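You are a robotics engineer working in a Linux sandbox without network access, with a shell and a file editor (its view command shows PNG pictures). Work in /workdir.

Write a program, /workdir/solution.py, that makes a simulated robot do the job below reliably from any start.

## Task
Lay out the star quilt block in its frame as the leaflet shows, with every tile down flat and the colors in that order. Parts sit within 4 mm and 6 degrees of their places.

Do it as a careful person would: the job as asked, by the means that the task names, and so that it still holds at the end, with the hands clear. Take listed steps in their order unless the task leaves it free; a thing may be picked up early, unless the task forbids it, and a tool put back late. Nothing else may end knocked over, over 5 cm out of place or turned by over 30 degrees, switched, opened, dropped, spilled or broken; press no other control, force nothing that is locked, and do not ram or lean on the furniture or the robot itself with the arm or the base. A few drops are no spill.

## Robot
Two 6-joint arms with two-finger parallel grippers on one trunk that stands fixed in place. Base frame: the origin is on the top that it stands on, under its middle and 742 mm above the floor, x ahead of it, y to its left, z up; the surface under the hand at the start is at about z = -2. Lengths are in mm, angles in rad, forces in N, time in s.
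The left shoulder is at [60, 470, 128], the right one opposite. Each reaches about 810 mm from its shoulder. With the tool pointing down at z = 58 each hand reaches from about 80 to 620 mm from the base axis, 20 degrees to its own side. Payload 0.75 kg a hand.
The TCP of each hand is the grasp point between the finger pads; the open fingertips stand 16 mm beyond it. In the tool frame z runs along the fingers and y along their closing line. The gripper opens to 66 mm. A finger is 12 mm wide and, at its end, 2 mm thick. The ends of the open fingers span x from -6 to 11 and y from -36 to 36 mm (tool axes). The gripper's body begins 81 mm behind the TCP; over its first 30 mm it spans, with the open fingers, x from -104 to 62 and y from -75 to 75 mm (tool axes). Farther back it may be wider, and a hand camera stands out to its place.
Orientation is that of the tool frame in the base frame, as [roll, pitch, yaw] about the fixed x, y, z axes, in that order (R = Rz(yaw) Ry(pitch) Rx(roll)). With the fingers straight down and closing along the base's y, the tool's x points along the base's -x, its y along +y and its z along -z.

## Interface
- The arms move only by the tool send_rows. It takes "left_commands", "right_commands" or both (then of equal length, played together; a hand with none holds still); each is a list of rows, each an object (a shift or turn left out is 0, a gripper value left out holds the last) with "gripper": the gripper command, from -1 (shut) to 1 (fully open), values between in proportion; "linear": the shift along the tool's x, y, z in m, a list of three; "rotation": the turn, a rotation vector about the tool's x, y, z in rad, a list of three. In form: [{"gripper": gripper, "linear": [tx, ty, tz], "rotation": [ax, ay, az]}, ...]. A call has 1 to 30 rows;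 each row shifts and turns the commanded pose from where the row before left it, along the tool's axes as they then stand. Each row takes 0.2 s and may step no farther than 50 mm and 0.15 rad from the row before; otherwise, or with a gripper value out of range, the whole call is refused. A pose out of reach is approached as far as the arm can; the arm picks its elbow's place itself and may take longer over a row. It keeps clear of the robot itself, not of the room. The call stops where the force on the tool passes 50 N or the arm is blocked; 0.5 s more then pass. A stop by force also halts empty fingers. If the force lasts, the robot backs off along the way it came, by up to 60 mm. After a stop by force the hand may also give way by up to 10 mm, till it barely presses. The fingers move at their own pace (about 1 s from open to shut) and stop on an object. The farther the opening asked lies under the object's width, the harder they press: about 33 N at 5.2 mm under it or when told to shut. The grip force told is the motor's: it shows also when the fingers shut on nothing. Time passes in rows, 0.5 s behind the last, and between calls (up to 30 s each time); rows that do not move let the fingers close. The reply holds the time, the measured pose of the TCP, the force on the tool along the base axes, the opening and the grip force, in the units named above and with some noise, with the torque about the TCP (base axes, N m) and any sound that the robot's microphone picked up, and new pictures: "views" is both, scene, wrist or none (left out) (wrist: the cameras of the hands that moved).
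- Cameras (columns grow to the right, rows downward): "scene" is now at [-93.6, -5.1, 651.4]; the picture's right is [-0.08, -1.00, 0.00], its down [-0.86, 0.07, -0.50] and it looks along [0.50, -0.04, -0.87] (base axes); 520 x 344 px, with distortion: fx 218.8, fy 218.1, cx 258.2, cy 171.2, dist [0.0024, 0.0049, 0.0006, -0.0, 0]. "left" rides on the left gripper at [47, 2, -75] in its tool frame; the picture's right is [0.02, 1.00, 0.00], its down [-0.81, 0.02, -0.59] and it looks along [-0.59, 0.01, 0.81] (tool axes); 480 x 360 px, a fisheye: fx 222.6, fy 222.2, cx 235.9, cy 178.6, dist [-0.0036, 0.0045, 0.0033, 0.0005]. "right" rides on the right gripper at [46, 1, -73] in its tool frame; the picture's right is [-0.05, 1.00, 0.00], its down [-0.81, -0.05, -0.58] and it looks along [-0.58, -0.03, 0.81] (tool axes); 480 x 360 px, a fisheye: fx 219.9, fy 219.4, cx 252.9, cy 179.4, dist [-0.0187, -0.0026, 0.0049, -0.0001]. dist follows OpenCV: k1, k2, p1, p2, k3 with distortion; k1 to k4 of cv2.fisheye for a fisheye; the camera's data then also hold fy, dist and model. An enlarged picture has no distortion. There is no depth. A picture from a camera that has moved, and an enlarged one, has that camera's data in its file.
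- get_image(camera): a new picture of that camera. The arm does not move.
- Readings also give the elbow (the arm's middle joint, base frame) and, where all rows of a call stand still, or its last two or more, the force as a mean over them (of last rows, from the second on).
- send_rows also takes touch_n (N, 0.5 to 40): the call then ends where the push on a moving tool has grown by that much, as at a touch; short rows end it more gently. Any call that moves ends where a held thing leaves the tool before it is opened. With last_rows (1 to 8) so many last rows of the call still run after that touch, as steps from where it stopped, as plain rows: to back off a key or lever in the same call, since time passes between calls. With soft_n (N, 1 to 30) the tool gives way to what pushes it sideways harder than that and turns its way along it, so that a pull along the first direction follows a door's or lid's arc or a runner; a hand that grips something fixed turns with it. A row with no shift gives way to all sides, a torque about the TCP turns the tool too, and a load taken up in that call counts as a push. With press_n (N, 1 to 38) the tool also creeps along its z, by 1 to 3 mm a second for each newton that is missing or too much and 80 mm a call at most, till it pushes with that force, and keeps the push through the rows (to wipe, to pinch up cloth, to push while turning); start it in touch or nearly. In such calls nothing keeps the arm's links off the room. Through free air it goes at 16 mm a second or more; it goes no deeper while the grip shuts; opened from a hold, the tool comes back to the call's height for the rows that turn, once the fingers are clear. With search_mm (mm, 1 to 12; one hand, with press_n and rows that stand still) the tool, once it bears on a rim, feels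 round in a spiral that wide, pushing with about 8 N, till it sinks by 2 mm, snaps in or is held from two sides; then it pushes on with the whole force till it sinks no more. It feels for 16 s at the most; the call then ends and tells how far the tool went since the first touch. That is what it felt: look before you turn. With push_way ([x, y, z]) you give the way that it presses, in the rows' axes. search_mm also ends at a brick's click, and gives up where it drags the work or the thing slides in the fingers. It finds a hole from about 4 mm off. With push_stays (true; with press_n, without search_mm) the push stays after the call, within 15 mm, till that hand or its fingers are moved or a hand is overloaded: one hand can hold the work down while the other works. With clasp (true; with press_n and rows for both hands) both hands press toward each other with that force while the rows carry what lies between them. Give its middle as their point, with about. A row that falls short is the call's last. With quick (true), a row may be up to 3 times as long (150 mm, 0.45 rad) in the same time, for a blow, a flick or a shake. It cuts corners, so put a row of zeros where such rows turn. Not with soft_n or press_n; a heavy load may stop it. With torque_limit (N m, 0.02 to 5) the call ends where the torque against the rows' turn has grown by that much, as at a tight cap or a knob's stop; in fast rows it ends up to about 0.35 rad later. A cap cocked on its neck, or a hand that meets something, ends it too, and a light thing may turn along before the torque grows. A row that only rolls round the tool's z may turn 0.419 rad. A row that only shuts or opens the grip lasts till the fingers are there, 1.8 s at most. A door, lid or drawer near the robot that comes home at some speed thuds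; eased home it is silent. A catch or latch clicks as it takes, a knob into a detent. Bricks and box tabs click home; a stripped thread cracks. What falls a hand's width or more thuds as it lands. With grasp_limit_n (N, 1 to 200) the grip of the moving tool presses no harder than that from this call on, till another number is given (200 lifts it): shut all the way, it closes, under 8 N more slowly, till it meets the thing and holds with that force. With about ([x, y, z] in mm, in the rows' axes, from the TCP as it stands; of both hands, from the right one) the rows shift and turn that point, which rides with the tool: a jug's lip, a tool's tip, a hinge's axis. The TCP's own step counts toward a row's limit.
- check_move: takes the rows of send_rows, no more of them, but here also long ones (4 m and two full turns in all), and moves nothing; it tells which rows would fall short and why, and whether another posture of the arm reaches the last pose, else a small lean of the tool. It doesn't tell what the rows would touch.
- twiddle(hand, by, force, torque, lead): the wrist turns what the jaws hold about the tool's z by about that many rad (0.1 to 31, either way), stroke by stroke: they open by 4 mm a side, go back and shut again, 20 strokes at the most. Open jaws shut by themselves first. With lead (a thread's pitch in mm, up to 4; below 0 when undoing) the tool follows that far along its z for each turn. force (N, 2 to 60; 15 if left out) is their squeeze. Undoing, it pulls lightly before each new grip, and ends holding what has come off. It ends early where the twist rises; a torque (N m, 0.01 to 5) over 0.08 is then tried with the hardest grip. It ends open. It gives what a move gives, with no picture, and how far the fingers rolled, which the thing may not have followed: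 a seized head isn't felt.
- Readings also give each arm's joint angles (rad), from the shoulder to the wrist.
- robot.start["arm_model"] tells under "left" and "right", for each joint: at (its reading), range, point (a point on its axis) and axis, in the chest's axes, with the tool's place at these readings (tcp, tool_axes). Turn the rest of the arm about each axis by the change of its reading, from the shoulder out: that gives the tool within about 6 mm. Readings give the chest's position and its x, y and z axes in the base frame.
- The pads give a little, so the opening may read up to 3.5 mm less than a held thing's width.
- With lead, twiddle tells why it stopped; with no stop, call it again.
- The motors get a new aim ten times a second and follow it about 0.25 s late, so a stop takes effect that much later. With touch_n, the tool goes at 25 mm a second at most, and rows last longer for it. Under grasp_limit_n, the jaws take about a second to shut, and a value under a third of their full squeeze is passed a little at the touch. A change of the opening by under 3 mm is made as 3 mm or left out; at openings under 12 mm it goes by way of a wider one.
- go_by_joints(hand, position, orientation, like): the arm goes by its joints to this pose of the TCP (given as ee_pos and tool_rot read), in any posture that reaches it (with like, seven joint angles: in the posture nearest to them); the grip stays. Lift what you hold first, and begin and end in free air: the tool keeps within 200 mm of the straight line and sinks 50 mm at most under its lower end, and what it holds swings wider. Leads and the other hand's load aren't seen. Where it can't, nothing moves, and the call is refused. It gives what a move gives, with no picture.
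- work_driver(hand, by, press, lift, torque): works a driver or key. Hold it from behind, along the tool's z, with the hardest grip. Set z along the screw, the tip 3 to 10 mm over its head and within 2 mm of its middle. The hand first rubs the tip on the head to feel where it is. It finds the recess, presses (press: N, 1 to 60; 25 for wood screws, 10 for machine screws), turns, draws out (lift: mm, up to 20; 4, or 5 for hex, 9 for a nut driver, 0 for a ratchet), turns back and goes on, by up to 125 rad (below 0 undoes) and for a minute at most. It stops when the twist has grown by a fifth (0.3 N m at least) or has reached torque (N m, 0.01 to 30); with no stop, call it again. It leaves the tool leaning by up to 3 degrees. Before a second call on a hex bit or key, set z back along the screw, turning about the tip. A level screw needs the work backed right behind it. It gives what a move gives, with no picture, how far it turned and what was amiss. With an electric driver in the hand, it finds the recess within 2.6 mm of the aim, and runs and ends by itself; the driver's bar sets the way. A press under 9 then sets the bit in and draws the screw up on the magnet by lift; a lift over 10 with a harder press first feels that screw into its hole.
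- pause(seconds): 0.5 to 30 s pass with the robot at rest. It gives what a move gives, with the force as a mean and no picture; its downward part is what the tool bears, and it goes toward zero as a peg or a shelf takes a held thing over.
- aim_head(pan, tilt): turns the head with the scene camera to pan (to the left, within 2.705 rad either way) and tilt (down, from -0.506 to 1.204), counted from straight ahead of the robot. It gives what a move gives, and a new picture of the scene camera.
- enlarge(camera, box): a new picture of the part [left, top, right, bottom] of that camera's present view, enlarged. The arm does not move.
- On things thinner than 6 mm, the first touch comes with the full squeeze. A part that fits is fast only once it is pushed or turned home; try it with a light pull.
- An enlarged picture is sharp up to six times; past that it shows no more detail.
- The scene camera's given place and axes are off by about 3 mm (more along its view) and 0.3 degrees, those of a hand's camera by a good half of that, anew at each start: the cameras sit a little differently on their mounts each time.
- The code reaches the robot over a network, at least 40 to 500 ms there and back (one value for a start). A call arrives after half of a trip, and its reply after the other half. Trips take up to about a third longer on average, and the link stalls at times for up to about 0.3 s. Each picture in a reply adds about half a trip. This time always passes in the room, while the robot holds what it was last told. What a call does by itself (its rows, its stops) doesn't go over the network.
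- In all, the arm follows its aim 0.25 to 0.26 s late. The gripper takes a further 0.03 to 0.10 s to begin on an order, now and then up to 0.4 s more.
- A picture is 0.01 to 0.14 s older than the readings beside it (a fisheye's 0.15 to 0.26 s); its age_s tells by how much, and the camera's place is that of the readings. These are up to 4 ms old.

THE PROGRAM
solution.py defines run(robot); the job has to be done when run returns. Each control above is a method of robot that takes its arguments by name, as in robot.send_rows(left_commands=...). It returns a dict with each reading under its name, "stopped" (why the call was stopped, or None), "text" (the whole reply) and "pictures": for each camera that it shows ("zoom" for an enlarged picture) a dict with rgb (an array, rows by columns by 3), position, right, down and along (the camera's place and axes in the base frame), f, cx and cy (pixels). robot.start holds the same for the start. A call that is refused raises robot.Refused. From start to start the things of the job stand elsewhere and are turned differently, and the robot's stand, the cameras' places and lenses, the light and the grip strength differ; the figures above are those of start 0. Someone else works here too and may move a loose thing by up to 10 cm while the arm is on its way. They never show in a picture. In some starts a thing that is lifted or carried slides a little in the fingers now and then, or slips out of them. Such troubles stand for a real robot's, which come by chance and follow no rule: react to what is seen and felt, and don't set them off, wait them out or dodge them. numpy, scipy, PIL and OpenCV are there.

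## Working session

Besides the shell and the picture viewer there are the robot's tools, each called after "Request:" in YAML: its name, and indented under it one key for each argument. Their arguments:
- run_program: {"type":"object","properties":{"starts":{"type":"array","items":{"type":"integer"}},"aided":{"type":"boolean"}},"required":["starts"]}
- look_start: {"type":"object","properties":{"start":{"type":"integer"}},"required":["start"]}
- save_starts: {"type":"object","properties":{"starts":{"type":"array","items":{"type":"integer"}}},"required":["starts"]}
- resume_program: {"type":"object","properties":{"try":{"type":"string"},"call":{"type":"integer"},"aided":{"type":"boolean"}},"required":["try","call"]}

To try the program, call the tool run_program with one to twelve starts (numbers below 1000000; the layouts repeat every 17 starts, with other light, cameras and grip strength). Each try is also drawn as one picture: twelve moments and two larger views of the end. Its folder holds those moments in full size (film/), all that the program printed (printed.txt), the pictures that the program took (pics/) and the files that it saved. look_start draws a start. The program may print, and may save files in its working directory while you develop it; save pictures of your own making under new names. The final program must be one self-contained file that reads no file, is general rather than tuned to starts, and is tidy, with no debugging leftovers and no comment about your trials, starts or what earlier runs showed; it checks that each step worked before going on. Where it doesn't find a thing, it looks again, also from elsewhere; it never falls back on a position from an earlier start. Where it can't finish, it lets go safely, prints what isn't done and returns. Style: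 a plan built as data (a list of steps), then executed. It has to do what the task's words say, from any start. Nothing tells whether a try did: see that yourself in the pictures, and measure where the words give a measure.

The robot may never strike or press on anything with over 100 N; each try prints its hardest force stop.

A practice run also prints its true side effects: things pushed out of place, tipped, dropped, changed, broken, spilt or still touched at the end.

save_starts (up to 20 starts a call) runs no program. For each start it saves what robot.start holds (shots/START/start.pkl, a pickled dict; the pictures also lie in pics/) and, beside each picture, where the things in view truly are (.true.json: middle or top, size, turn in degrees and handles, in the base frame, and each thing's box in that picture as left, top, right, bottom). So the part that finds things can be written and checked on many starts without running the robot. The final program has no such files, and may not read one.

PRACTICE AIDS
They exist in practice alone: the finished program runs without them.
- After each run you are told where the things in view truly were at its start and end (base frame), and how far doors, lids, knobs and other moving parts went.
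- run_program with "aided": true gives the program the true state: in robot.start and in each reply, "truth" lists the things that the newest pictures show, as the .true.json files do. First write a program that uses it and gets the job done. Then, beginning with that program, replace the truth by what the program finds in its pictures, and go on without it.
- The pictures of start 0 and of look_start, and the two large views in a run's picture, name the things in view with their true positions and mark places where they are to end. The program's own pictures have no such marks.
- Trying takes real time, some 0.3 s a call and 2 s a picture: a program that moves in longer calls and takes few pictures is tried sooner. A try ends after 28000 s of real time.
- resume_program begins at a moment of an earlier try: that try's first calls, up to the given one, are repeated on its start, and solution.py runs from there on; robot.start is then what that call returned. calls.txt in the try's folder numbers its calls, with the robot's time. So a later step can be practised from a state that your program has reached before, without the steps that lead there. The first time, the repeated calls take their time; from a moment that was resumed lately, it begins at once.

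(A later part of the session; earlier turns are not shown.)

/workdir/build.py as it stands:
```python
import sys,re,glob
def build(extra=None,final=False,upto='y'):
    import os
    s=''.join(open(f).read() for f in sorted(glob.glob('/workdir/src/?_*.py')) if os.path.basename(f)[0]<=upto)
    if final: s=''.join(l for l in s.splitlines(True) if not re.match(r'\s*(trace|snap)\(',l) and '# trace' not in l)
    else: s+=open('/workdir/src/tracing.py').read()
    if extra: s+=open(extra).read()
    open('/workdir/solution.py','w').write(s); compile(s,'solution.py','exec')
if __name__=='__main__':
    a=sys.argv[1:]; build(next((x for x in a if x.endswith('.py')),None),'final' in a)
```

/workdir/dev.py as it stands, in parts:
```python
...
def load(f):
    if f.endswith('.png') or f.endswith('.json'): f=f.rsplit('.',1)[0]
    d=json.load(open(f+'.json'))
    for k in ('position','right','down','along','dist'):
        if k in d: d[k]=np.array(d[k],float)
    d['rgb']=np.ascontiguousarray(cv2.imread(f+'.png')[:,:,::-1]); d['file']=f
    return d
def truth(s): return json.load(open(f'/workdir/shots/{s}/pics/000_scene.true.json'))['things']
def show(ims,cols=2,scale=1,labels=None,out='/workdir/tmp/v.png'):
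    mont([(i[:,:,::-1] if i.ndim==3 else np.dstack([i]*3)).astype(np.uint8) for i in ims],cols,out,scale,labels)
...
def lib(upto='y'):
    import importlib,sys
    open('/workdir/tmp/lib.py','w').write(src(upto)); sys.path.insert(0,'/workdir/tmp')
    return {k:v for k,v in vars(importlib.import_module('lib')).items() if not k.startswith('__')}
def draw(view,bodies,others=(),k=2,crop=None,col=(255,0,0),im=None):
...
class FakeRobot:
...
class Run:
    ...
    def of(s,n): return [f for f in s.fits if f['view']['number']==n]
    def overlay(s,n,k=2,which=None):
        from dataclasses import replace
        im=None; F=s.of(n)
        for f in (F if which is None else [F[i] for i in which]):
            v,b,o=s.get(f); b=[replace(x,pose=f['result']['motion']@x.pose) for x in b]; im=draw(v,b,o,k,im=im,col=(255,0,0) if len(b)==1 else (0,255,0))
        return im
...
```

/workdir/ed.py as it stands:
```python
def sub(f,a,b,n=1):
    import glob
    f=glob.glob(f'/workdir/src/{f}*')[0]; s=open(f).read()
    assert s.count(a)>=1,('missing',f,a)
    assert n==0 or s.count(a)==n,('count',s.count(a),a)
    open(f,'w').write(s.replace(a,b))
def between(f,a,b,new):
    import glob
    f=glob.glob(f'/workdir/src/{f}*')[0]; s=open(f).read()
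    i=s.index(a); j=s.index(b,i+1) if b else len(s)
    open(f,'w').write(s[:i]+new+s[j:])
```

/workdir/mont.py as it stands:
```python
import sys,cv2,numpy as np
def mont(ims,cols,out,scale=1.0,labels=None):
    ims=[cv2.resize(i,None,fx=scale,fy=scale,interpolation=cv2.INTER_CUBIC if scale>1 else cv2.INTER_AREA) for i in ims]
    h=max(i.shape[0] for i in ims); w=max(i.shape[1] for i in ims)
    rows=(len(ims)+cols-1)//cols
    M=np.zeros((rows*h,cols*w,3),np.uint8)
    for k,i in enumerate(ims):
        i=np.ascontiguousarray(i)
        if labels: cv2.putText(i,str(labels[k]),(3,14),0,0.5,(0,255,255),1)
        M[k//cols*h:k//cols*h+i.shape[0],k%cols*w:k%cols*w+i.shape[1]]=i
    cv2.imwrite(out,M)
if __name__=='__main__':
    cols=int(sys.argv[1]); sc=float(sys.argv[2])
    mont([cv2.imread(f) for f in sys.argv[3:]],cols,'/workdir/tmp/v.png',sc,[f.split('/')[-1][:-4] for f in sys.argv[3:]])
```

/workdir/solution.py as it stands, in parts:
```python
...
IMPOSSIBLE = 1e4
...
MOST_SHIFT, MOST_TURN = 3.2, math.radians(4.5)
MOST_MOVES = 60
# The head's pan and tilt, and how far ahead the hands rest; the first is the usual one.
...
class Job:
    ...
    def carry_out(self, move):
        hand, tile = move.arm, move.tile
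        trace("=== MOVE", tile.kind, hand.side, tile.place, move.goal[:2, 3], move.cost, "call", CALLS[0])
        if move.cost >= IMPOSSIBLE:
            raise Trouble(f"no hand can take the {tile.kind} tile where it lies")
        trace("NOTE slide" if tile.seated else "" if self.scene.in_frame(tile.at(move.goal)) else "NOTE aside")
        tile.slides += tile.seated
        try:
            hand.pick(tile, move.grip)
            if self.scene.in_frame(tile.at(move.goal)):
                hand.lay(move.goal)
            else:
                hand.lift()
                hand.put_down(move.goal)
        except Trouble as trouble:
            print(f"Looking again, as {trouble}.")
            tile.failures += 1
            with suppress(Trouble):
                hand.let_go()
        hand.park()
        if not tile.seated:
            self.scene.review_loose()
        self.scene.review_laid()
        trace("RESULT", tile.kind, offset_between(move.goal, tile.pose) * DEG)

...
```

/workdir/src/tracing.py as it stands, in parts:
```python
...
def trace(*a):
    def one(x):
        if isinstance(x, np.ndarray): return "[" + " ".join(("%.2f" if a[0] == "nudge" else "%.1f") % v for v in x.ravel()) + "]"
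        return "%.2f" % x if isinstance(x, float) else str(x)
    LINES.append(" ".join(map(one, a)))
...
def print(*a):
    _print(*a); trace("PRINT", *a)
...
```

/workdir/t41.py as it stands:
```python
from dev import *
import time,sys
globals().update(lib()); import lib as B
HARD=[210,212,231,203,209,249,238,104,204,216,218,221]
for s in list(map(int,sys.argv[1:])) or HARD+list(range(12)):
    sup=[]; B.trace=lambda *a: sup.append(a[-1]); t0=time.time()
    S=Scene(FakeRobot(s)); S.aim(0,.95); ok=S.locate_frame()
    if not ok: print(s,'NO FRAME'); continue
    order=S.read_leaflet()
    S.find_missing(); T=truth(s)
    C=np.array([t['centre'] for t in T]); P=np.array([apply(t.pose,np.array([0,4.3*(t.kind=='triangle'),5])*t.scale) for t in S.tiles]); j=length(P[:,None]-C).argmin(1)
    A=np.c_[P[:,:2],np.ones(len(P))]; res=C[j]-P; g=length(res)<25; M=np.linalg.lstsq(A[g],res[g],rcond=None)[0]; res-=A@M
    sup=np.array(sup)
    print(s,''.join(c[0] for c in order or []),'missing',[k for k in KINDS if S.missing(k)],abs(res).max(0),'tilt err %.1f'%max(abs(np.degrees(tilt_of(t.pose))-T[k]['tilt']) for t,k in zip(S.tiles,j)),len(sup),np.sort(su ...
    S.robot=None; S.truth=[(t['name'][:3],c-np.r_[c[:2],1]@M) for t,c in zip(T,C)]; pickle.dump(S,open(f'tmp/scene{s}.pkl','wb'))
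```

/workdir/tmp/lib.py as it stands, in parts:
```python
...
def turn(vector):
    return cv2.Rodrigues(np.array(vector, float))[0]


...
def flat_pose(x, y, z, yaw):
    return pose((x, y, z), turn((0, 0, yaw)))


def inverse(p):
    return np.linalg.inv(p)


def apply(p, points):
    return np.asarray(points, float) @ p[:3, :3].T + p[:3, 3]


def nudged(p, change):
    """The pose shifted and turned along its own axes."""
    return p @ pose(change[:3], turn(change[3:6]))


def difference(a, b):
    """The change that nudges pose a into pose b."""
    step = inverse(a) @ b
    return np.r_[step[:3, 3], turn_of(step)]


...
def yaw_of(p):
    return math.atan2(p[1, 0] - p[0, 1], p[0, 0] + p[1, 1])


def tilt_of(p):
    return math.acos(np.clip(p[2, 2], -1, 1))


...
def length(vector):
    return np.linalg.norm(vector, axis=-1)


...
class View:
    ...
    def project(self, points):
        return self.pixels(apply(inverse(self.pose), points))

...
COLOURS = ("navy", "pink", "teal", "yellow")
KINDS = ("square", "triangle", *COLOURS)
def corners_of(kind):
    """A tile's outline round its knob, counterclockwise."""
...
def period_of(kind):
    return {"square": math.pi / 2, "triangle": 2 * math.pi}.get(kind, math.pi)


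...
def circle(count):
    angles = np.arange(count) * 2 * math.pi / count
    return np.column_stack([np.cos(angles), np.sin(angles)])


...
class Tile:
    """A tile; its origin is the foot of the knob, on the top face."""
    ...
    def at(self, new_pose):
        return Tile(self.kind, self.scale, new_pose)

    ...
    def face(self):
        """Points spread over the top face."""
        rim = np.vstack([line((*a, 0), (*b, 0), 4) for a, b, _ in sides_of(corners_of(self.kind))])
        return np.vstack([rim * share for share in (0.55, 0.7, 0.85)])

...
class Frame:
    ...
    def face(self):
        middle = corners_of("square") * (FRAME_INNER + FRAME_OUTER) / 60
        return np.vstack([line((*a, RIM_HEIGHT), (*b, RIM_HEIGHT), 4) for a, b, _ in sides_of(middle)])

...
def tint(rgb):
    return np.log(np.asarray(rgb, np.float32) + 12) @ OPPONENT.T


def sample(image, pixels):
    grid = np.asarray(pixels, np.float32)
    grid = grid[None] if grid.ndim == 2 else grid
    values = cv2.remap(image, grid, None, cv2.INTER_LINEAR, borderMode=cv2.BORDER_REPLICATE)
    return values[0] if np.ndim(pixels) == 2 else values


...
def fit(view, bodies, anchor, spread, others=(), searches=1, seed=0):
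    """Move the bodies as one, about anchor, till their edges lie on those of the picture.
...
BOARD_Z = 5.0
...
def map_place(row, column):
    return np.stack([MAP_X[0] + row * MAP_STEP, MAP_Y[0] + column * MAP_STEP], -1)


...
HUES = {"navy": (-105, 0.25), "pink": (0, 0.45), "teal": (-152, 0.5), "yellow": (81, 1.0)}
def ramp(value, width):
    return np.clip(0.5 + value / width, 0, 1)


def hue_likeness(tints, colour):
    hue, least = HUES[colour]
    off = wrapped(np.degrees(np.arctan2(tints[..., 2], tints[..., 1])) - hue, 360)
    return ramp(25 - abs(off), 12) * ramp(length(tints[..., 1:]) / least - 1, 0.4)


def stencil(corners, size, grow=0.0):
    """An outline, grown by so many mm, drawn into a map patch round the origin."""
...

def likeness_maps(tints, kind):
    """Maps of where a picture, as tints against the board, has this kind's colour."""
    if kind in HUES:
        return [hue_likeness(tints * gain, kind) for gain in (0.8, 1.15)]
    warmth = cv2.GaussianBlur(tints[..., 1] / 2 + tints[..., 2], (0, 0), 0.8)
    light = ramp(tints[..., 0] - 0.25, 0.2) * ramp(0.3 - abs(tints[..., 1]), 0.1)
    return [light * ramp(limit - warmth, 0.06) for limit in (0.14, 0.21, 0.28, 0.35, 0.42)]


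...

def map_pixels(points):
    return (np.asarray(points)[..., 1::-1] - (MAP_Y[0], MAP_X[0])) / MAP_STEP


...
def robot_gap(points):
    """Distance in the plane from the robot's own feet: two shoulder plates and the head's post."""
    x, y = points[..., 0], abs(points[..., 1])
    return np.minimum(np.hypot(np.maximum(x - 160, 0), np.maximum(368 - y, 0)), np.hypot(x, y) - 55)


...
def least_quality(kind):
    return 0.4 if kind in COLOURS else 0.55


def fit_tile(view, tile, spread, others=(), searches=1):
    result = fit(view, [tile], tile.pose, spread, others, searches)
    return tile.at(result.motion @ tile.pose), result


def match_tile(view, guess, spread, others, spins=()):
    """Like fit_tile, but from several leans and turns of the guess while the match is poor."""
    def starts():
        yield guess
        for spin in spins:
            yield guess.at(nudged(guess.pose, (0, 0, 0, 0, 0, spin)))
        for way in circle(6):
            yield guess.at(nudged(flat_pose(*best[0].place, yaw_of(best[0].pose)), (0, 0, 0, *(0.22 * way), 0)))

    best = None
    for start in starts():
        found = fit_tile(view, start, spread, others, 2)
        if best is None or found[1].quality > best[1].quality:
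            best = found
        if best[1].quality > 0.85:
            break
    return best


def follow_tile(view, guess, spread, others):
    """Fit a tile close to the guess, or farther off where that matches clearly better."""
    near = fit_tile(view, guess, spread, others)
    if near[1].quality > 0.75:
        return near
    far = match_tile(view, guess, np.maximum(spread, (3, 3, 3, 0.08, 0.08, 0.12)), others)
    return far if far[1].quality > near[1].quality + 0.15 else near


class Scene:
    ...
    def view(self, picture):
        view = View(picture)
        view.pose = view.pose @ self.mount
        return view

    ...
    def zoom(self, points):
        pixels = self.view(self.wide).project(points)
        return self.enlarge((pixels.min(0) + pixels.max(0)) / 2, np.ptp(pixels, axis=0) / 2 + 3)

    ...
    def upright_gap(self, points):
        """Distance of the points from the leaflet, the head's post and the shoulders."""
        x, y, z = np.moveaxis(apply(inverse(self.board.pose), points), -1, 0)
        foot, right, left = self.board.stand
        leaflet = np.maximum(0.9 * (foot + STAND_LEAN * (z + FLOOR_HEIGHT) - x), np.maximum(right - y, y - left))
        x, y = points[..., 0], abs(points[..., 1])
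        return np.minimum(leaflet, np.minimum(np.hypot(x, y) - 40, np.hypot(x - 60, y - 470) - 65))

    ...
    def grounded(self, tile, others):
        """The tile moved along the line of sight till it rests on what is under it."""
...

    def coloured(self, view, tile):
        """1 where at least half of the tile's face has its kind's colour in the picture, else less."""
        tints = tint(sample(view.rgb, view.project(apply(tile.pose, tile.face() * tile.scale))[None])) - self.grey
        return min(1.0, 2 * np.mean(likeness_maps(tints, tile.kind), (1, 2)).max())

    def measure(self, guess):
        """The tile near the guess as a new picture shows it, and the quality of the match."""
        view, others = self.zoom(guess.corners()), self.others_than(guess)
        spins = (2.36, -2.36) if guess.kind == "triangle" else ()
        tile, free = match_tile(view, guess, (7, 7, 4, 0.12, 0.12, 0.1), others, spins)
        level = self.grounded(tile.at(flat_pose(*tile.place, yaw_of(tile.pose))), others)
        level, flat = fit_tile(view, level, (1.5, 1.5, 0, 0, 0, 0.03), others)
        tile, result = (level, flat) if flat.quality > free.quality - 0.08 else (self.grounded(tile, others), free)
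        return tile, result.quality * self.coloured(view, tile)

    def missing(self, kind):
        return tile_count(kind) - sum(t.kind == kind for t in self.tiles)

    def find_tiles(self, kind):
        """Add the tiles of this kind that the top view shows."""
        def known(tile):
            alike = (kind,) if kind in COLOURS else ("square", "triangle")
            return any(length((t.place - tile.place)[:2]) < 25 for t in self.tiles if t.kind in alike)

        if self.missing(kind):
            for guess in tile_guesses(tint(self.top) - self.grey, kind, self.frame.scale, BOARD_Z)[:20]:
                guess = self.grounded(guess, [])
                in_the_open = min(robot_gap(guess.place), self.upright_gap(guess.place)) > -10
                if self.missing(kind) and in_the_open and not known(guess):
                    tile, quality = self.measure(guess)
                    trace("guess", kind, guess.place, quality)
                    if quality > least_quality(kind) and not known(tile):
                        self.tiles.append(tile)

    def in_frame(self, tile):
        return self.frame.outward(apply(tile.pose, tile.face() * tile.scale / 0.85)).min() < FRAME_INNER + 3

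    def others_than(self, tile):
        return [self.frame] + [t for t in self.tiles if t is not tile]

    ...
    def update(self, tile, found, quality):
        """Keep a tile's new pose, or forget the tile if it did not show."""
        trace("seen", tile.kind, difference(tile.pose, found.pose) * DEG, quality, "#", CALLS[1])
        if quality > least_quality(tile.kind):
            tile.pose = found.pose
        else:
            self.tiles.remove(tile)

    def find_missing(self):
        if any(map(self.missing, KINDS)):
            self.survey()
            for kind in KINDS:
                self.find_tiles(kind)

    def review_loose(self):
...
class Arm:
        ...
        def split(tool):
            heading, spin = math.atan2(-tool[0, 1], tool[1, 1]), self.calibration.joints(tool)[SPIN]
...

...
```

View /workdir/tmp/v.png

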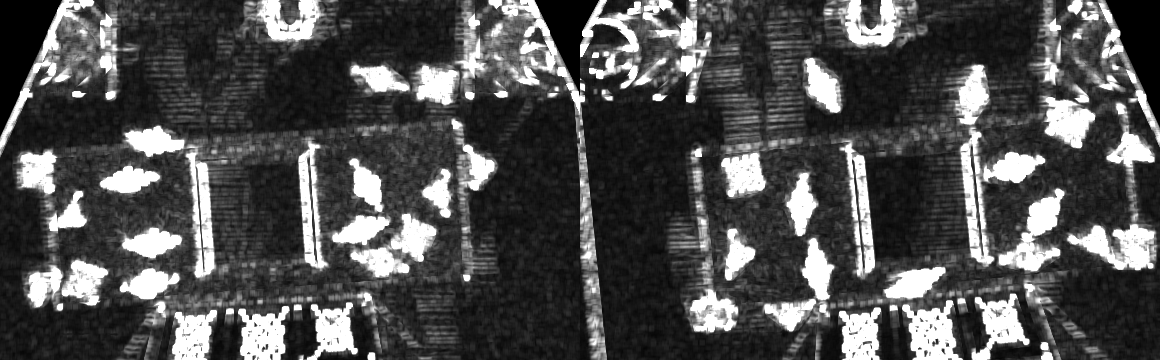

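```bash
cd /workdir && export OMP_NUM_THREADS=1 && cat > tmp/p.py <<'E'
import sys; sys.path.insert(0,'/workdir')
from ed import *
between('d_','def likeness_maps','def map_pixels','''def colour_maps(tints, kind):
    """Maps of where the top view, as tints against the board, has this kind's colour."""
    if kind in HUES:
        return [hue_likeness(tints * gain, kind) for gain in (0.8, 1.15)]
    warmth = cv2.GaussianBlur(tints[..., 1] / 2 + tints[..., 2], (0, 0), 0.8)
    light = ramp(tints[..., 0] - 0.25, 0.2) * ramp(0.3 - abs(tints[..., 1]), 0.1)
    return [light * ramp(limit - warmth, 0.06) for limit in (0.14, 0.21, 0.28, 0.35, 0.42)]


def print_maps(tints, kind):
    """Maps of where it has a fine print of about that colour, which tells a tile from a table like it."""
    speckle = cv2.erode(np.sqrt(abs(cv2.cornerMinEigenVal(tints[..., 0].copy(), 5))), np.ones((3, 3)))
    if kind in HUES:
        near = hue_likeness(1.5 * tints, kind)
    else:
        near = ramp(tints[..., 0] - 0.15, 0.2) * ramp(0.6 - length(tints[..., 1:]), 0.2)
    return [near * ramp(speckle / np.median(speckle) - least, 2) for least in (3, 4.5)]


def tile_guesses(maps, kind, scale):
    """Poses at which one of the maps has the shape of this kind, the best first."""
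    best, best_yaw = np.zeros((2, *maps[0].shape), np.float32)
    for yaw in np.arange(0, period_of(kind), math.pi / 18):
        corners = corners_of(kind) * scale @ turn((0, 0, -yaw))[:2, :2]
        inside = stencil(corners, 71)
        ring = stencil(corners, 71, 10) - stencil(corners, 71, 3)
        for likeness in maps:
            score = cv2.filter2D(np.float32(likeness), -1, inside / inside.sum() - ring / ring.sum())
            best_yaw[score > best] = yaw
            best = np.maximum(best, score)
    rows, columns = np.nonzero((best > 0.3) & (best == cv2.dilate(best, np.ones((17, 17)))))
    order = np.argsort(-best[rows, columns])
    return [Tile(kind, scale, flat_pose(*map_place(r, c), BOARD_Z, best_yaw[r, c]))
            for r, c in zip(rows[order], columns[order])]


''')
between('d_','    def coloured(self','    def measure','''    def coloured(self, view, tile):
        """1, or less for a diamond that shows its colour on under half of its face, as an empty gap does."""
        tints = tint(sample(view.rgb, view.project(apply(tile.pose, tile.face() * tile.scale)))) - self.grey
        return min(1.0, 2 * hue_likeness(1.15 * tints, tile.kind).mean()) if tile.kind in HUES else 1.0

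''')
between('d_','    def find_tiles(self','    def in_frame','''    def find_tiles(self, kind, maps):
        """Add the tiles of this kind that the maps point to and a close look confirms."""
        def known(tile):
            alike = (kind,) if kind in COLOURS else ("square", "triangle")
            return any(length((t.place - tile.place)[:2]) < 25 for t in self.tiles if t.kind in alike)

        guesses = [self.grounded(guess, []) for guess in tile_guesses(maps, kind, self.frame.scale)
                   if min(robot_gap(guess.place), self.upright_gap(guess.place)) > -10]
        for guess in guesses[:20]:
            if self.missing(kind) and not known(guess):
                tile, quality = self.measure(guess)
                trace("guess", kind, guess.place, quality)
                if quality > least_quality(kind) and not known(tile):
                    self.tiles.append(tile)

''')
sub('d_','''            for kind in KINDS:
                self.find_tiles(kind)
''','''            for mapper, kind in product((colour_maps, print_maps), KINDS):
                if self.missing(kind):
                    self.find_tiles(kind, mapper(tint(self.top) - self.grey, kind))
''')
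E
python3 tmp/p.py; sed -i 's/^HARD=/if os.environ.get("P"): B.colour_maps=B.print_maps\nHARD=/' t41.py; python3 t41.py 104; P=1 python3 t41.py
```

```text
104 npty missing [] [0.45 0.45 0.25] tilt err 0.4 34 [0.26 0.28 0.73 0.75 0.78] [308. 822.] [ 192. -212.  208.] 24s
210 npty missing [] [0.59 0.6  0.49] tilt err 0.5 16 [0.75 0.76 0.77] [298. 805.] [ 210. -148.  280.] 11s
212 npty missing [] [0.61 0.62 0.55] tilt err 0.4 16 [0.76 0.78 0.82] [294. 799.] [ 192. -210.  212.] 10s
231 npty missing [] [0.44 0.82 0.37] tilt err 0.8 16 [0.71 0.74 0.76] [299. 791.] [ 191. -208.  210.] 12s
203 npty missing [] [0.61 0.47 0.33] tilt err 0.7 16 [0.7  0.73 0.77] [298. 836.] [ 192. -210.  210.] 15s
209 npty missing [] [0.55 0.7  0.28] tilt err 0.3 16 [0.69 0.75 0.77] [307. 788.] [ 191. -206.  206.] 13s
249 npty missing [] [0.54 0.42 0.46] tilt err 0.4 16 [0.71 0.78 0.78] [300. 830.] [ 192. -210.  210.] 14s
238 npty missing [] [0.46 0.5  0.32] tilt err 0.4 16 [0.54 0.76 0.78] [311. 804.] [ 195. -210.  212.] 9s
104 npty missing [] [0.45 0.45 0.25] tilt err 0.4 16 [0.73 0.76 0.78] [308. 822.] [ 192. -212.  208.] 12s
204 npty missing [] [0.5  0.62 0.31] tilt err 0.2 16 [0.69 0.75 0.78] [311. 803.] [ 193. -210.  212.] 14s
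216 npty missing [] [0.35 0.42 0.38] tilt err 0.8 16 [0.65 0.77 0.81] [293. 837.] [ 189. -198.  224.] 10s
218 npty missing [] [0.58 0.5  0.8 ] tilt err 0.7 16 [0.58 0.62 0.72] [317. 855.] [ 192. -212.  212.] 13s
221 npty missing [] [0.52 0.56 0.32] tilt err 0.3 16 [0.68 0.78 0.8 ] [308. 798.] [ 192. -210.  208.] 11s
0 npty missing [] [0.35 0.54 0.31] tilt err 0.2 16 [0.53 0.73 0.77] [307. 795.] [ 194. -208.  208.] 13s
1 npty missing [] [0.93 0.51 1.99] tilt err 4.9 16 [0.75 0.75 0.79] [309. 803.] [ 194. -210.  210.] 12s
2 npty missing [] [0.63 0.68 0.24] tilt err 0.3 17 [0.16 0.56 0.78 0.79] [304. 810.] [ 188. -210.  206.] 12s
3 npty missing [] [1.06 0.56 0.48] tilt err 0.4 16 [0.68 0.77 0.8 ] [307. 838.] [ 192. -214.  212.] 12s
4 npty missing [] [0.57 0.75 0.96] tilt err 0.9 16 [0.77 0.81 0.81] [303. 792.] [ 191. -210.  210.] 10s
5 npty missing [] [0.76 0.58 0.45] tilt err 0.1 16 [0.78 0.8  0.81] [313. 804.] [ 192. -210.  210.] 11s
6 npty missing [] [0.6  0.56 0.51] tilt err 0.3 16 [0.82 0.83 0.83] [296. 802.] [ 209. -148.  280.] 11s
7 npty missing [] [0.43 0.58 0.42] tilt err 0.9 16 [0.74 0.74 0.76] [306. 823.] [ 196. -212.  214.] 13s
8 npty missing [] [0.55 0.48 0.55] tilt err 0.2 17 [0.11 0.78 0.81 0.82] [289. 786.] [ 188. -206.  208.] 11s
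9 npty missing ['triangle'] [0.6  0.45 0.46] tilt err 0.6 31 [0.42 0.45 0.45 0.73 0.77] [317. 841.] [ 191. -226.  202.] 23s
10 npty missing [] [0.42 0.97 0.33] tilt err 0.9 16 [0.77 0.79 0.81] [299. 792.] [ 191. -208.  210.] 13s
11 npty missing [] [0.47 0.39 0.35] tilt err 0.5 16 [0.75 0.8  0.8 ] [303. 840.] [ 194. -212.  214.] 9s
```

```bash
cd /workdir && export OMP_NUM_THREADS=1 && python3 - <<'E'
import sys; sys.path.insert(0,'/workdir')
from ed import *
sub('d_','product((colour_maps, print_maps), KINDS)','product((print_maps, colour_maps), KINDS)')
E
python3 t41.py 9; cat > t42.py <<'E'
from dev import *
globals().update(lib()); import lib as B
ims=[];lab=[]
for s in (9,218,238,2,216,1):
    S=pickle.load(open(f'tmp/scene{s}.pkl','rb')); S.robot=FakeRobot(s); T=truth(s)
    for t in S.tiles:
        v=S.zoom(t.corners()); r=fit(v,[t],t.pose,(.3,.3,.3,.001,.001,.001),[S.frame],0); r2=fit(v,[t],t.pose,(.3,.3,.3,.001,.001,.001),S.others_than(t),0)
        k=np.argmin([length(c-t.place) for n,c in S.truth])
        if r.quality*S.coloured(v,t)<.69 or abs(np.degrees(tilt_of(t.pose))-T[k]['tilt'])>3:
            ims.append(draw(v,[t],S.others_than(t),1,crop=(130,100))); lab.append('%d %s %.2f %.2f %.2f'%(s,t.kind[:3],r.quality,r2.quality,S.coloured(v,t)))
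show([cv2.resize(i,(260,200)) for i in ims],4,labels=lab)
E
python3 t42.py
```

```text
9 npty missing [] [1.4  0.78 1.09] tilt err 1.4 26 [0.45 0.48 0.65 0.73 0.77] [317. 841.] [ 191. -226.  202.] 20s
```

View /workdir/tmp/v.png

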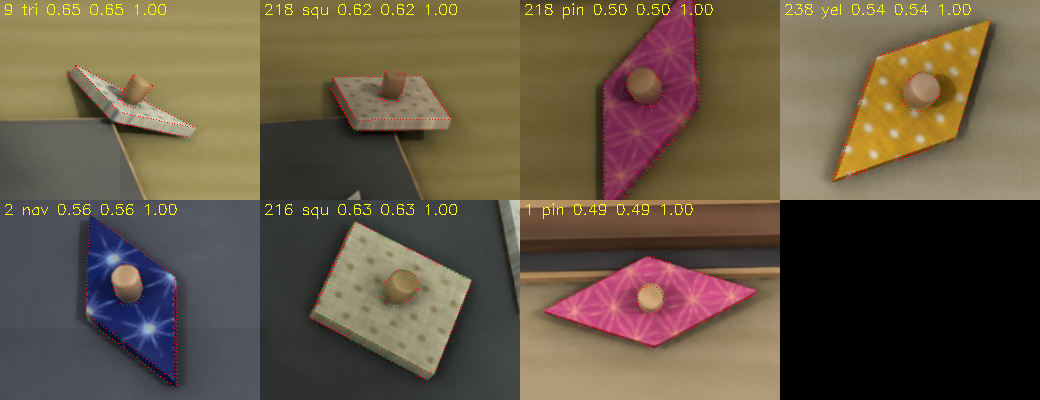

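```bash
cd /workdir && export OMP_NUM_THREADS=1 && cat > tmp/p.py <<'E'
import sys; sys.path.insert(0,'/workdir')
from ed import *
between('d_','def match_tile','def follow_tile','''def better(*matches):
    return max(matches, key=lambda match: match[1].quality)


def match_tile(view, guess, spread, others):
    """Like fit_tile, but from several leans of the guess while the match is not very good."""
    tile, result = fit_tile(view, guess, spread, others, 2)
    for way in circle(6):
        if result.quality < 0.85:
            leaning = tile.at(nudged(flat_pose(*tile.place, yaw_of(tile.pose)), (0, 0, 0, *(0.22 * way), 0)))
            tile, result = better((tile, result), fit_tile(view, leaning, spread, others, 2))
    return tile, result


def seek_tile(view, guess, others):
    """Like match_tile for a rough guess, and from other turns of it while the match is poor."""
    matches = []
    for spin in (0, 135, -135, 45, -45, 90, -90, 180) if guess.kind == "triangle" else (0, 30, -30):
        turned = guess.at(nudged(guess.pose, (0, 0, 0, 0, 0, math.radians(spin))))
        matches.append(match_tile(view, turned, (7, 7, 4, 0.12, 0.12, 0.12), others))
        if not 0.22 < better(*matches)[1].quality < 0.68:
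            break
    return better(*matches)


''')
sub('d_','''        spins = (2.36, -2.36) if guess.kind == "triangle" else ()
        tile, free = match_tile(view, guess, (7, 7, 4, 0.12, 0.12, 0.1), others, spins)
''','''        tile, free = seek_tile(view, guess, others)
''')
E
python3 tmp/p.py; cat > t43.py <<'E'
from dev import *
globals().update(lib()); import lib as B
rng=np.random.default_rng(0)
for s in (9,218,104,210,2):
    S=pickle.load(open(f'tmp/scene{s}.pkl','rb')); S.robot=FakeRobot(s); out=[]
    for t in S.tiles:
        if t.kind!='triangle': continue
        v=S.zoom(t.corners())
        for k in range(2):
            g=t.at(flat_pose(*(t.place+np.r_[rng.normal(0,4,2),0]),rng.uniform(0,6.3)))
            q0=match_tile(v,g,(7,7,4,.12,.12,.12),S.others_than(t))[1].quality
            f,r=seek_tile(v,g,S.others_than(t)); out.append('%.2f>%.2f(%.0f)'%(q0,r.quality,np.degrees(length(difference(t.pose,f.pose)[3:]))))
    print(s,*out)
E
python3 t41.py 9; python3 t43.py
```

```text
9 npty missing [] [1.16 0.63 0.81] tilt err 1.5 16 [0.65 0.73 0.77] [317. 841.] [ 191. -226.  202.] 14s
9 0.84>0.84(0) 0.84>0.84(0) 0.54>0.81(0) 0.33>0.81(0) 0.82>0.82(0) 0.82>0.82(0) 0.65>0.65(1) 0.42>0.65(1)
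218 0.42>0.84(0) 0.47>0.84(0) 0.37>0.83(1) 0.44>0.83(1) 0.49>0.85(0) 0.84>0.84(0) 0.47>0.82(1) 0.82>0.82(1)
104 0.46>0.86(0) 0.46>0.85(0) 0.40>0.86(0) 0.35>0.86(0) 0.75>0.75(0) 0.41>0.75(0) 0.75>0.75(0) 0.41>0.75(0)
210 0.33>0.85(0) 0.86>0.86(0) 0.31>0.81(0) 0.28>0.81(0) 0.46>0.82(0) 0.47>0.82(0) 0.85>0.85(1) 0.85>0.85(1)
2 0.39>0.85(0) 0.43>0.85(0) 0.47>0.87(0) 0.87>0.87(0) 0.37>0.80(0) 0.80>0.80(0) 0.48>0.78(0) 0.47>0.78(0)
```

```bash
cd /workdir && export OMP_NUM_THREADS=1
grep -n "===" runs/020_start31/trace.txt | sed -n 20,26p; cat > t42.py <<'E'
from dev import *
globals().update(lib()); import lib as B
R=Run('020_start31'); I=[i for i,l in enumerate(R.lines) if l.startswith('===')]
L=[l for l in R.lines[I[21]:I[24]] if not l.startswith(('nudge','route','seen square','seen tri','seen navy','seen pink','seen yel','frame'))]
print('\n'.join(l[:150] for l in L))
ns=[int(l.split('#')[1]) for l in R.lines[I[23]:I[24]] if l.startswith(('sight','seen teal'))]
show([cv2.resize(R.overlay(n,1,[int(np.argmax([f['result']['quality'] for f in R.of(n)]))]),(480,360)) for n in ns[:4]],2)
E
python3 t42.py
```

```text
841:=== MOVE pink left [161.1 196.6 2.9] [315.9 109.9] 0.67 call 829
885:=== MOVE pink left [476.5 313.5 12.4] [426.8 76.6] 0.89 call 862
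940:=== MOVE teal right [503.3 -102.4 12.4] [320.9 65.1] 1.06 call 907
986:=== MOVE teal left [527.4 88.9 12.4] [422.9 120.1] 1.21 call 940
1023:=== MOVE teal left [523.4 106.5 12.4] [422.9 120.1] 1.02 call 977
1061:=== MOVE teal left [466.9 164.8 29.5] [422.9 120.1] 0.79 call 1014
1100:=== MOVE teal left [470.3 200.5 41.4] [422.9 120.1] 0.78 call 1058
=== MOVE teal right [503.3 -102.4 12.4] [320.9 65.1] 1.06 call 907

travel [-0.9 0.7 0.4 -0.2 -0.2 0.3]
glide [-0.8 1.8 1.1 0.1 -0.0 0.1]
sight [1.3 -0.6 -0.4 0.3 0.2 -0.1] 0.94 # 321
glide [-0.8 1.0 0.5 0.1 -0.2 -0.0]
sight [0.1 -0.2 -0.1 0.2 0.1 -0.1] 0.92 # 322
shut 12.00
glide [0.1 -0.6 -3.4 -0.2 0.0 0.1]
hold [0.1 0.7 0.0 -0.1 -0.2 0.0] 0.90 12.00 # 323
travel [-0.5 0.1 -0.5 -0.3 -0.3 -0.1]
hold [-0.0 -0.0 -0.4 -0.1 -0.1 -0.0] 0.91 12.00 # 324
locate [-0.0 0.0 -0.0 0.0 0.1 0.0] sd [0.1 0.1 0.1 0.0 0.1 0.0] 0.87 693 # 324
glide [0.1 0.7 -0.1 -0.1 -0.4 0.3]
hold [0.0 0.1 0.3 0.1 0.1 -0.1] 0.89 12.00 # 325
locate [-0.2 0.1 0.3 -0.1 -0.0 -0.1] sd [0.1 0.1 0.1 0.0 0.1 0.0] 0.86 631 # 325
gate 1.51 1.51 [9.9 10.2 10.8 10.5]
entered 1.18 [-0.1 0.6 1.9 1.1]
hold [0.0 -0.0 -0.0 -0.1 -0.1 0.1] 0.89 12.00 # 326
home [0.5 -0.1 0.8 -1.1 0.4 -0.0]
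travel [-1.5 0.2 -1.1 0.2 0.0 0.2]
seen teal [-0.2 0.0 0.0 0.0 0.0 0.1] 0.87 # 327
RESULT teal [0.3 -0.1 0.0 0.0 0.0 0.1]
=== MOVE teal left [527.4 88.9 12.4] [422.9 120.1] 1.21 call 940

travel [-0.8 0.3 -1.6 0.1 0.2 -0.3]
glide [0.0 2.1 -2.2 0.6 -0.0 -0.2]
sight [-0.4 -0.7 -0.1 0.2 0.5 0.2] 0.99 # 328
glide [-0.8 0.5 -2.9 0.2 0.2 0.0]
sight [-0.1 -0.0 0.0 0.1 -0.2 -0.1] 0.98 # 329
shut 12.00
glide [-1.5 1.1 -2.6 0.2 0.4 -0.1]
hold [-0.1 -0.1 0.5 0.1 -0.2 -0.1] 0.92 12.00 # 330
NOTE drop at row 8 of 30
travel [-1.0 2.5 -1.4 0.3 -0.3 -0.1]
PRINT Looking again, as the teal tile is not in the fingers.
travel [-3.5 0.1 1.4 0.3 -0.3 -0.1]
seen teal [47.0 -26.7 -34.4 -0.2 0.4 -0.0] 0.13 # 332
guess teal [525.0 102.8 12.4] 0.87
seen teal [-0.0 -0.0 0.0 0.0 0.0 -0.0] 0.87 # 342
RESULT teal [-2.6 2.8 41.4 0.3 -0.3 -0.2]
=== MOVE teal left [523.4 106.5 12.4] [422.9 120.1] 1.02 call 977

travel [-2.4 -0.3 -2.2 -0.1 0.3 -0.0]
glide [-0.5 1.9 -1.4 0.3 0.1 -0.2]
sight [-0.5 -0.6 -0.0 0.4 0.0 0.1] 0.99 # 343
glide [-0.7 1.9 -2.1 0.2 0.6 0.1]
sight [0.1 -0.0 0.0 0.1 0.0 -0.1] 0.98 # 344
shut 12.00
glide [-1.7 0.4 -2.7 0.2 0.6 -0.2]
hold [-0.6 -0.8 -0.1 -0.0 -0.2 -0.0] 0.95 12.00 # 345
NOTE drop at row 15 of 30
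travel [0.6 2.1 0.2 0.5 -0.4 -0.2]
PRINT Looking again, as the teal tile is not in the fingers.
travel [-1.7 0.3 1.6 0.3 -0.0 -0.2]
seen teal [51.6 -14.1 -20.2 -24.1 -17.3 2.9] 0.14 # 349
guess teal [465.4 162.0 28.5] 0.85
seen teal [-0.0 0.0 0.0 0.0 0.0 -0.0] 0.87 # 357
RESULT teal [-1.5 2.2 42.1 0.5 -0.4 -0.3]
```

View /workdir/tmp/v.png

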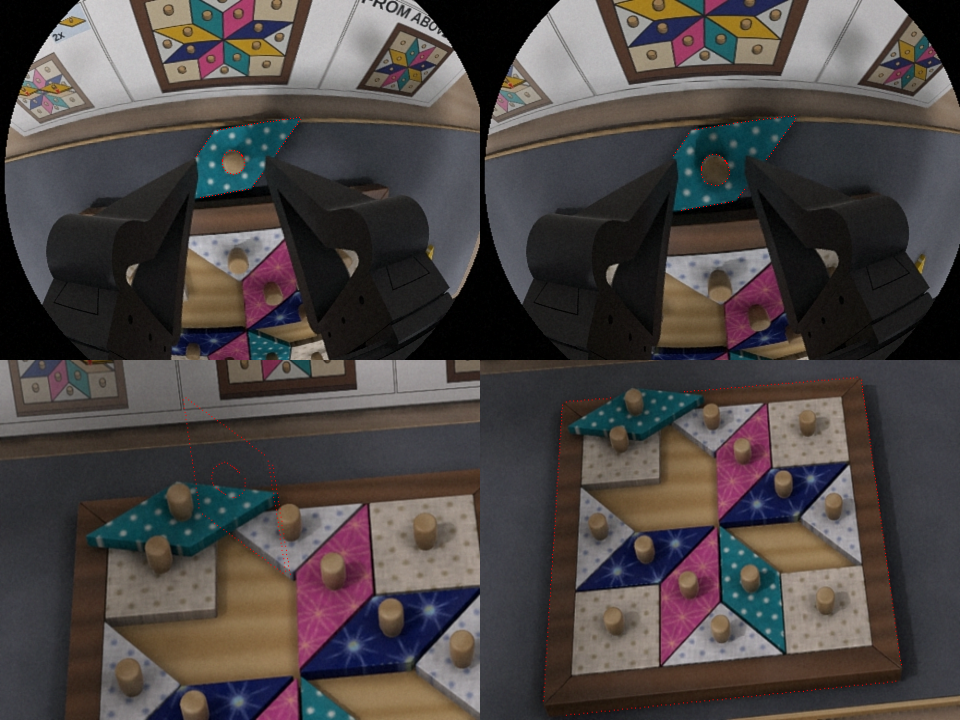

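```bash
cd /workdir && export OMP_NUM_THREADS=1 && cat > t42.py <<'E'
from dev import *
globals().update(lib()); import lib as B
R=Run('020_start31'); I=[i for i,l in enumerate(R.lines) if l.startswith('===')]
L=[l for l in R.lines[I[24]:I[28]] if l and not l.startswith(('nudge','route','seen square','seen tri','seen navy','seen pink','seen yel','frame','travel','glide'))]
print('\n'.join(l[:150] for l in L))
ns=[int(l.split('#')[1]) for l in R.lines[I[26]:I[27]] if l.startswith(('sight','seen teal'))]
show([cv2.resize(R.overlay(n,1,[int(np.argmax([f['result']['quality'] for f in R.of(n)]))]),(420,315)) for n in ns[:3]],3)
E
python3 t42.py
```

```text
=== MOVE teal left [466.9 164.8 29.5] [422.9 120.1] 0.79 call 1014
sight [-0.3 1.0 0.7 0.0 0.2 0.1] 0.95 # 358
sight [0.2 0.3 0.2 -0.2 0.1 0.0] 0.98 # 359
shut 12.00
hold [-0.3 0.1 0.7 0.0 -0.0 0.0] 0.92 12.00 # 360
NOTE drop at row 13 of 30
PRINT Looking again, as the teal tile is not in the fingers.
seen teal [-28.2 13.9 -32.2 0.2 0.1 1.6] 0.00 # 364
guess teal [480.8 204.4 28.5] 0.38
seen teal [0.0 -0.0 0.0 0.0 0.0 -0.0] 0.88 # 372
guess teal [480.8 204.4 28.5] 0.51
RESULT teal [-5.8 0.8 39.6 0.1 0.2 -0.1]
=== MOVE teal left [470.3 200.5 41.4] [422.9 120.1] 0.78 call 1058
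sight [0.4 0.2 2.7 3.1 5.2 0.7] 0.79 # 380
sight [-0.1 -0.2 0.4 -0.1 -0.4 0.3] 0.60 # 381
shut 0.00
PRINT Looking again, as the teal tile is not in the fingers.
seen teal [-0.1 -0.6 -1.9 -7.8 -0.9 -0.1] 0.77 # 384
seen teal [-0.0 0.0 0.0 0.0 0.0 0.0] 0.86 # 385
RESULT teal [46.4 80.1 20.0 40.0 -23.6 -73.0]
=== MOVE teal left [469.3 200.2 42.2] [422.9 120.1] 0.93 call 1077
sight [0.2 -0.2 1.2 -0.7 1.2 -0.2] 0.69 # 386
sight [-0.4 0.1 0.4 -0.1 -0.3 0.3] 0.72 # 387
shut 0.00
PRINT Looking again, as the teal tile is not in the fingers.
seen teal [-0.6 0.2 -1.8 1.0 -0.6 -0.1] 0.77 # 390
seen teal [0.0 -0.0 0.0 0.0 0.0 -0.0] 0.85 # 391
RESULT teal [46.5 80.2 20.0 39.7 -23.7 -73.1]
=== MOVE teal left [469.4 200.3 42.1] [422.9 120.1] 1.06 call 1096
sight [0.1 -0.4 1.0 -0.6 1.3 -0.2] 0.69 # 392
sight [-0.0 0.2 0.6 0.0 -0.1 0.2] 0.80 # 393
shut 0.00
PRINT Looking again, as the teal tile is not in the fingers.
seen teal [1.4 -0.3 -1.1 0.5 -2.0 -0.0] 0.80 # 396
seen teal [-0.0 0.0 0.0 0.0 0.0 0.0] 0.87 # 397
RESULT teal [46.2 80.3 20.0 -24.7 -42.4 97.9]
```

View /workdir/tmp/v.png

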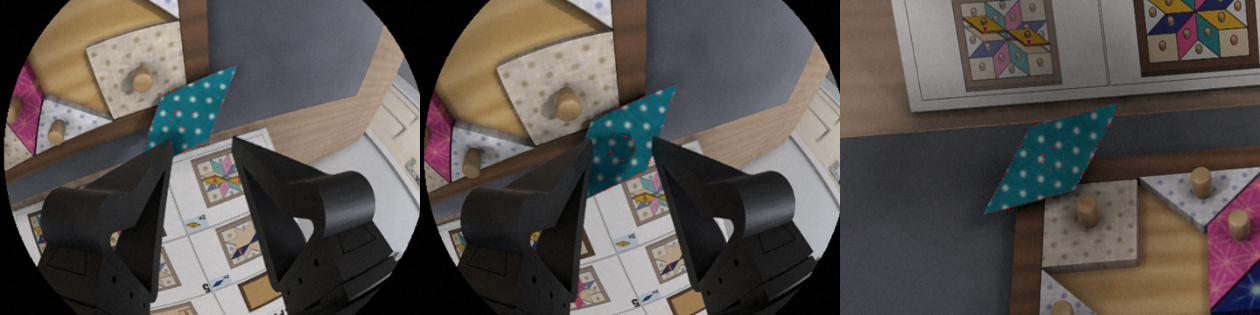

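```bash
cd /workdir && python3 - <<'E'
import sys; sys.path.insert(0,'/workdir')
from ed import *
sub('i_','MOST_MOVES = 60','MOST_MOVES, MOST_FAILURES = 60, 8')
sub('i_','if move.cost >= IMPOSSIBLE:','if move.cost >= IMPOSSIBLE or tile.failures >= MOST_FAILURES:')
sub('i_','f"no hand can take the {tile.kind} tile where it lies"','f"neither hand can bring the {tile.kind} tile to its place"')
E
python3 build.py && cp solution.py tmp/sol_025.py
```

```text
(no output)
```

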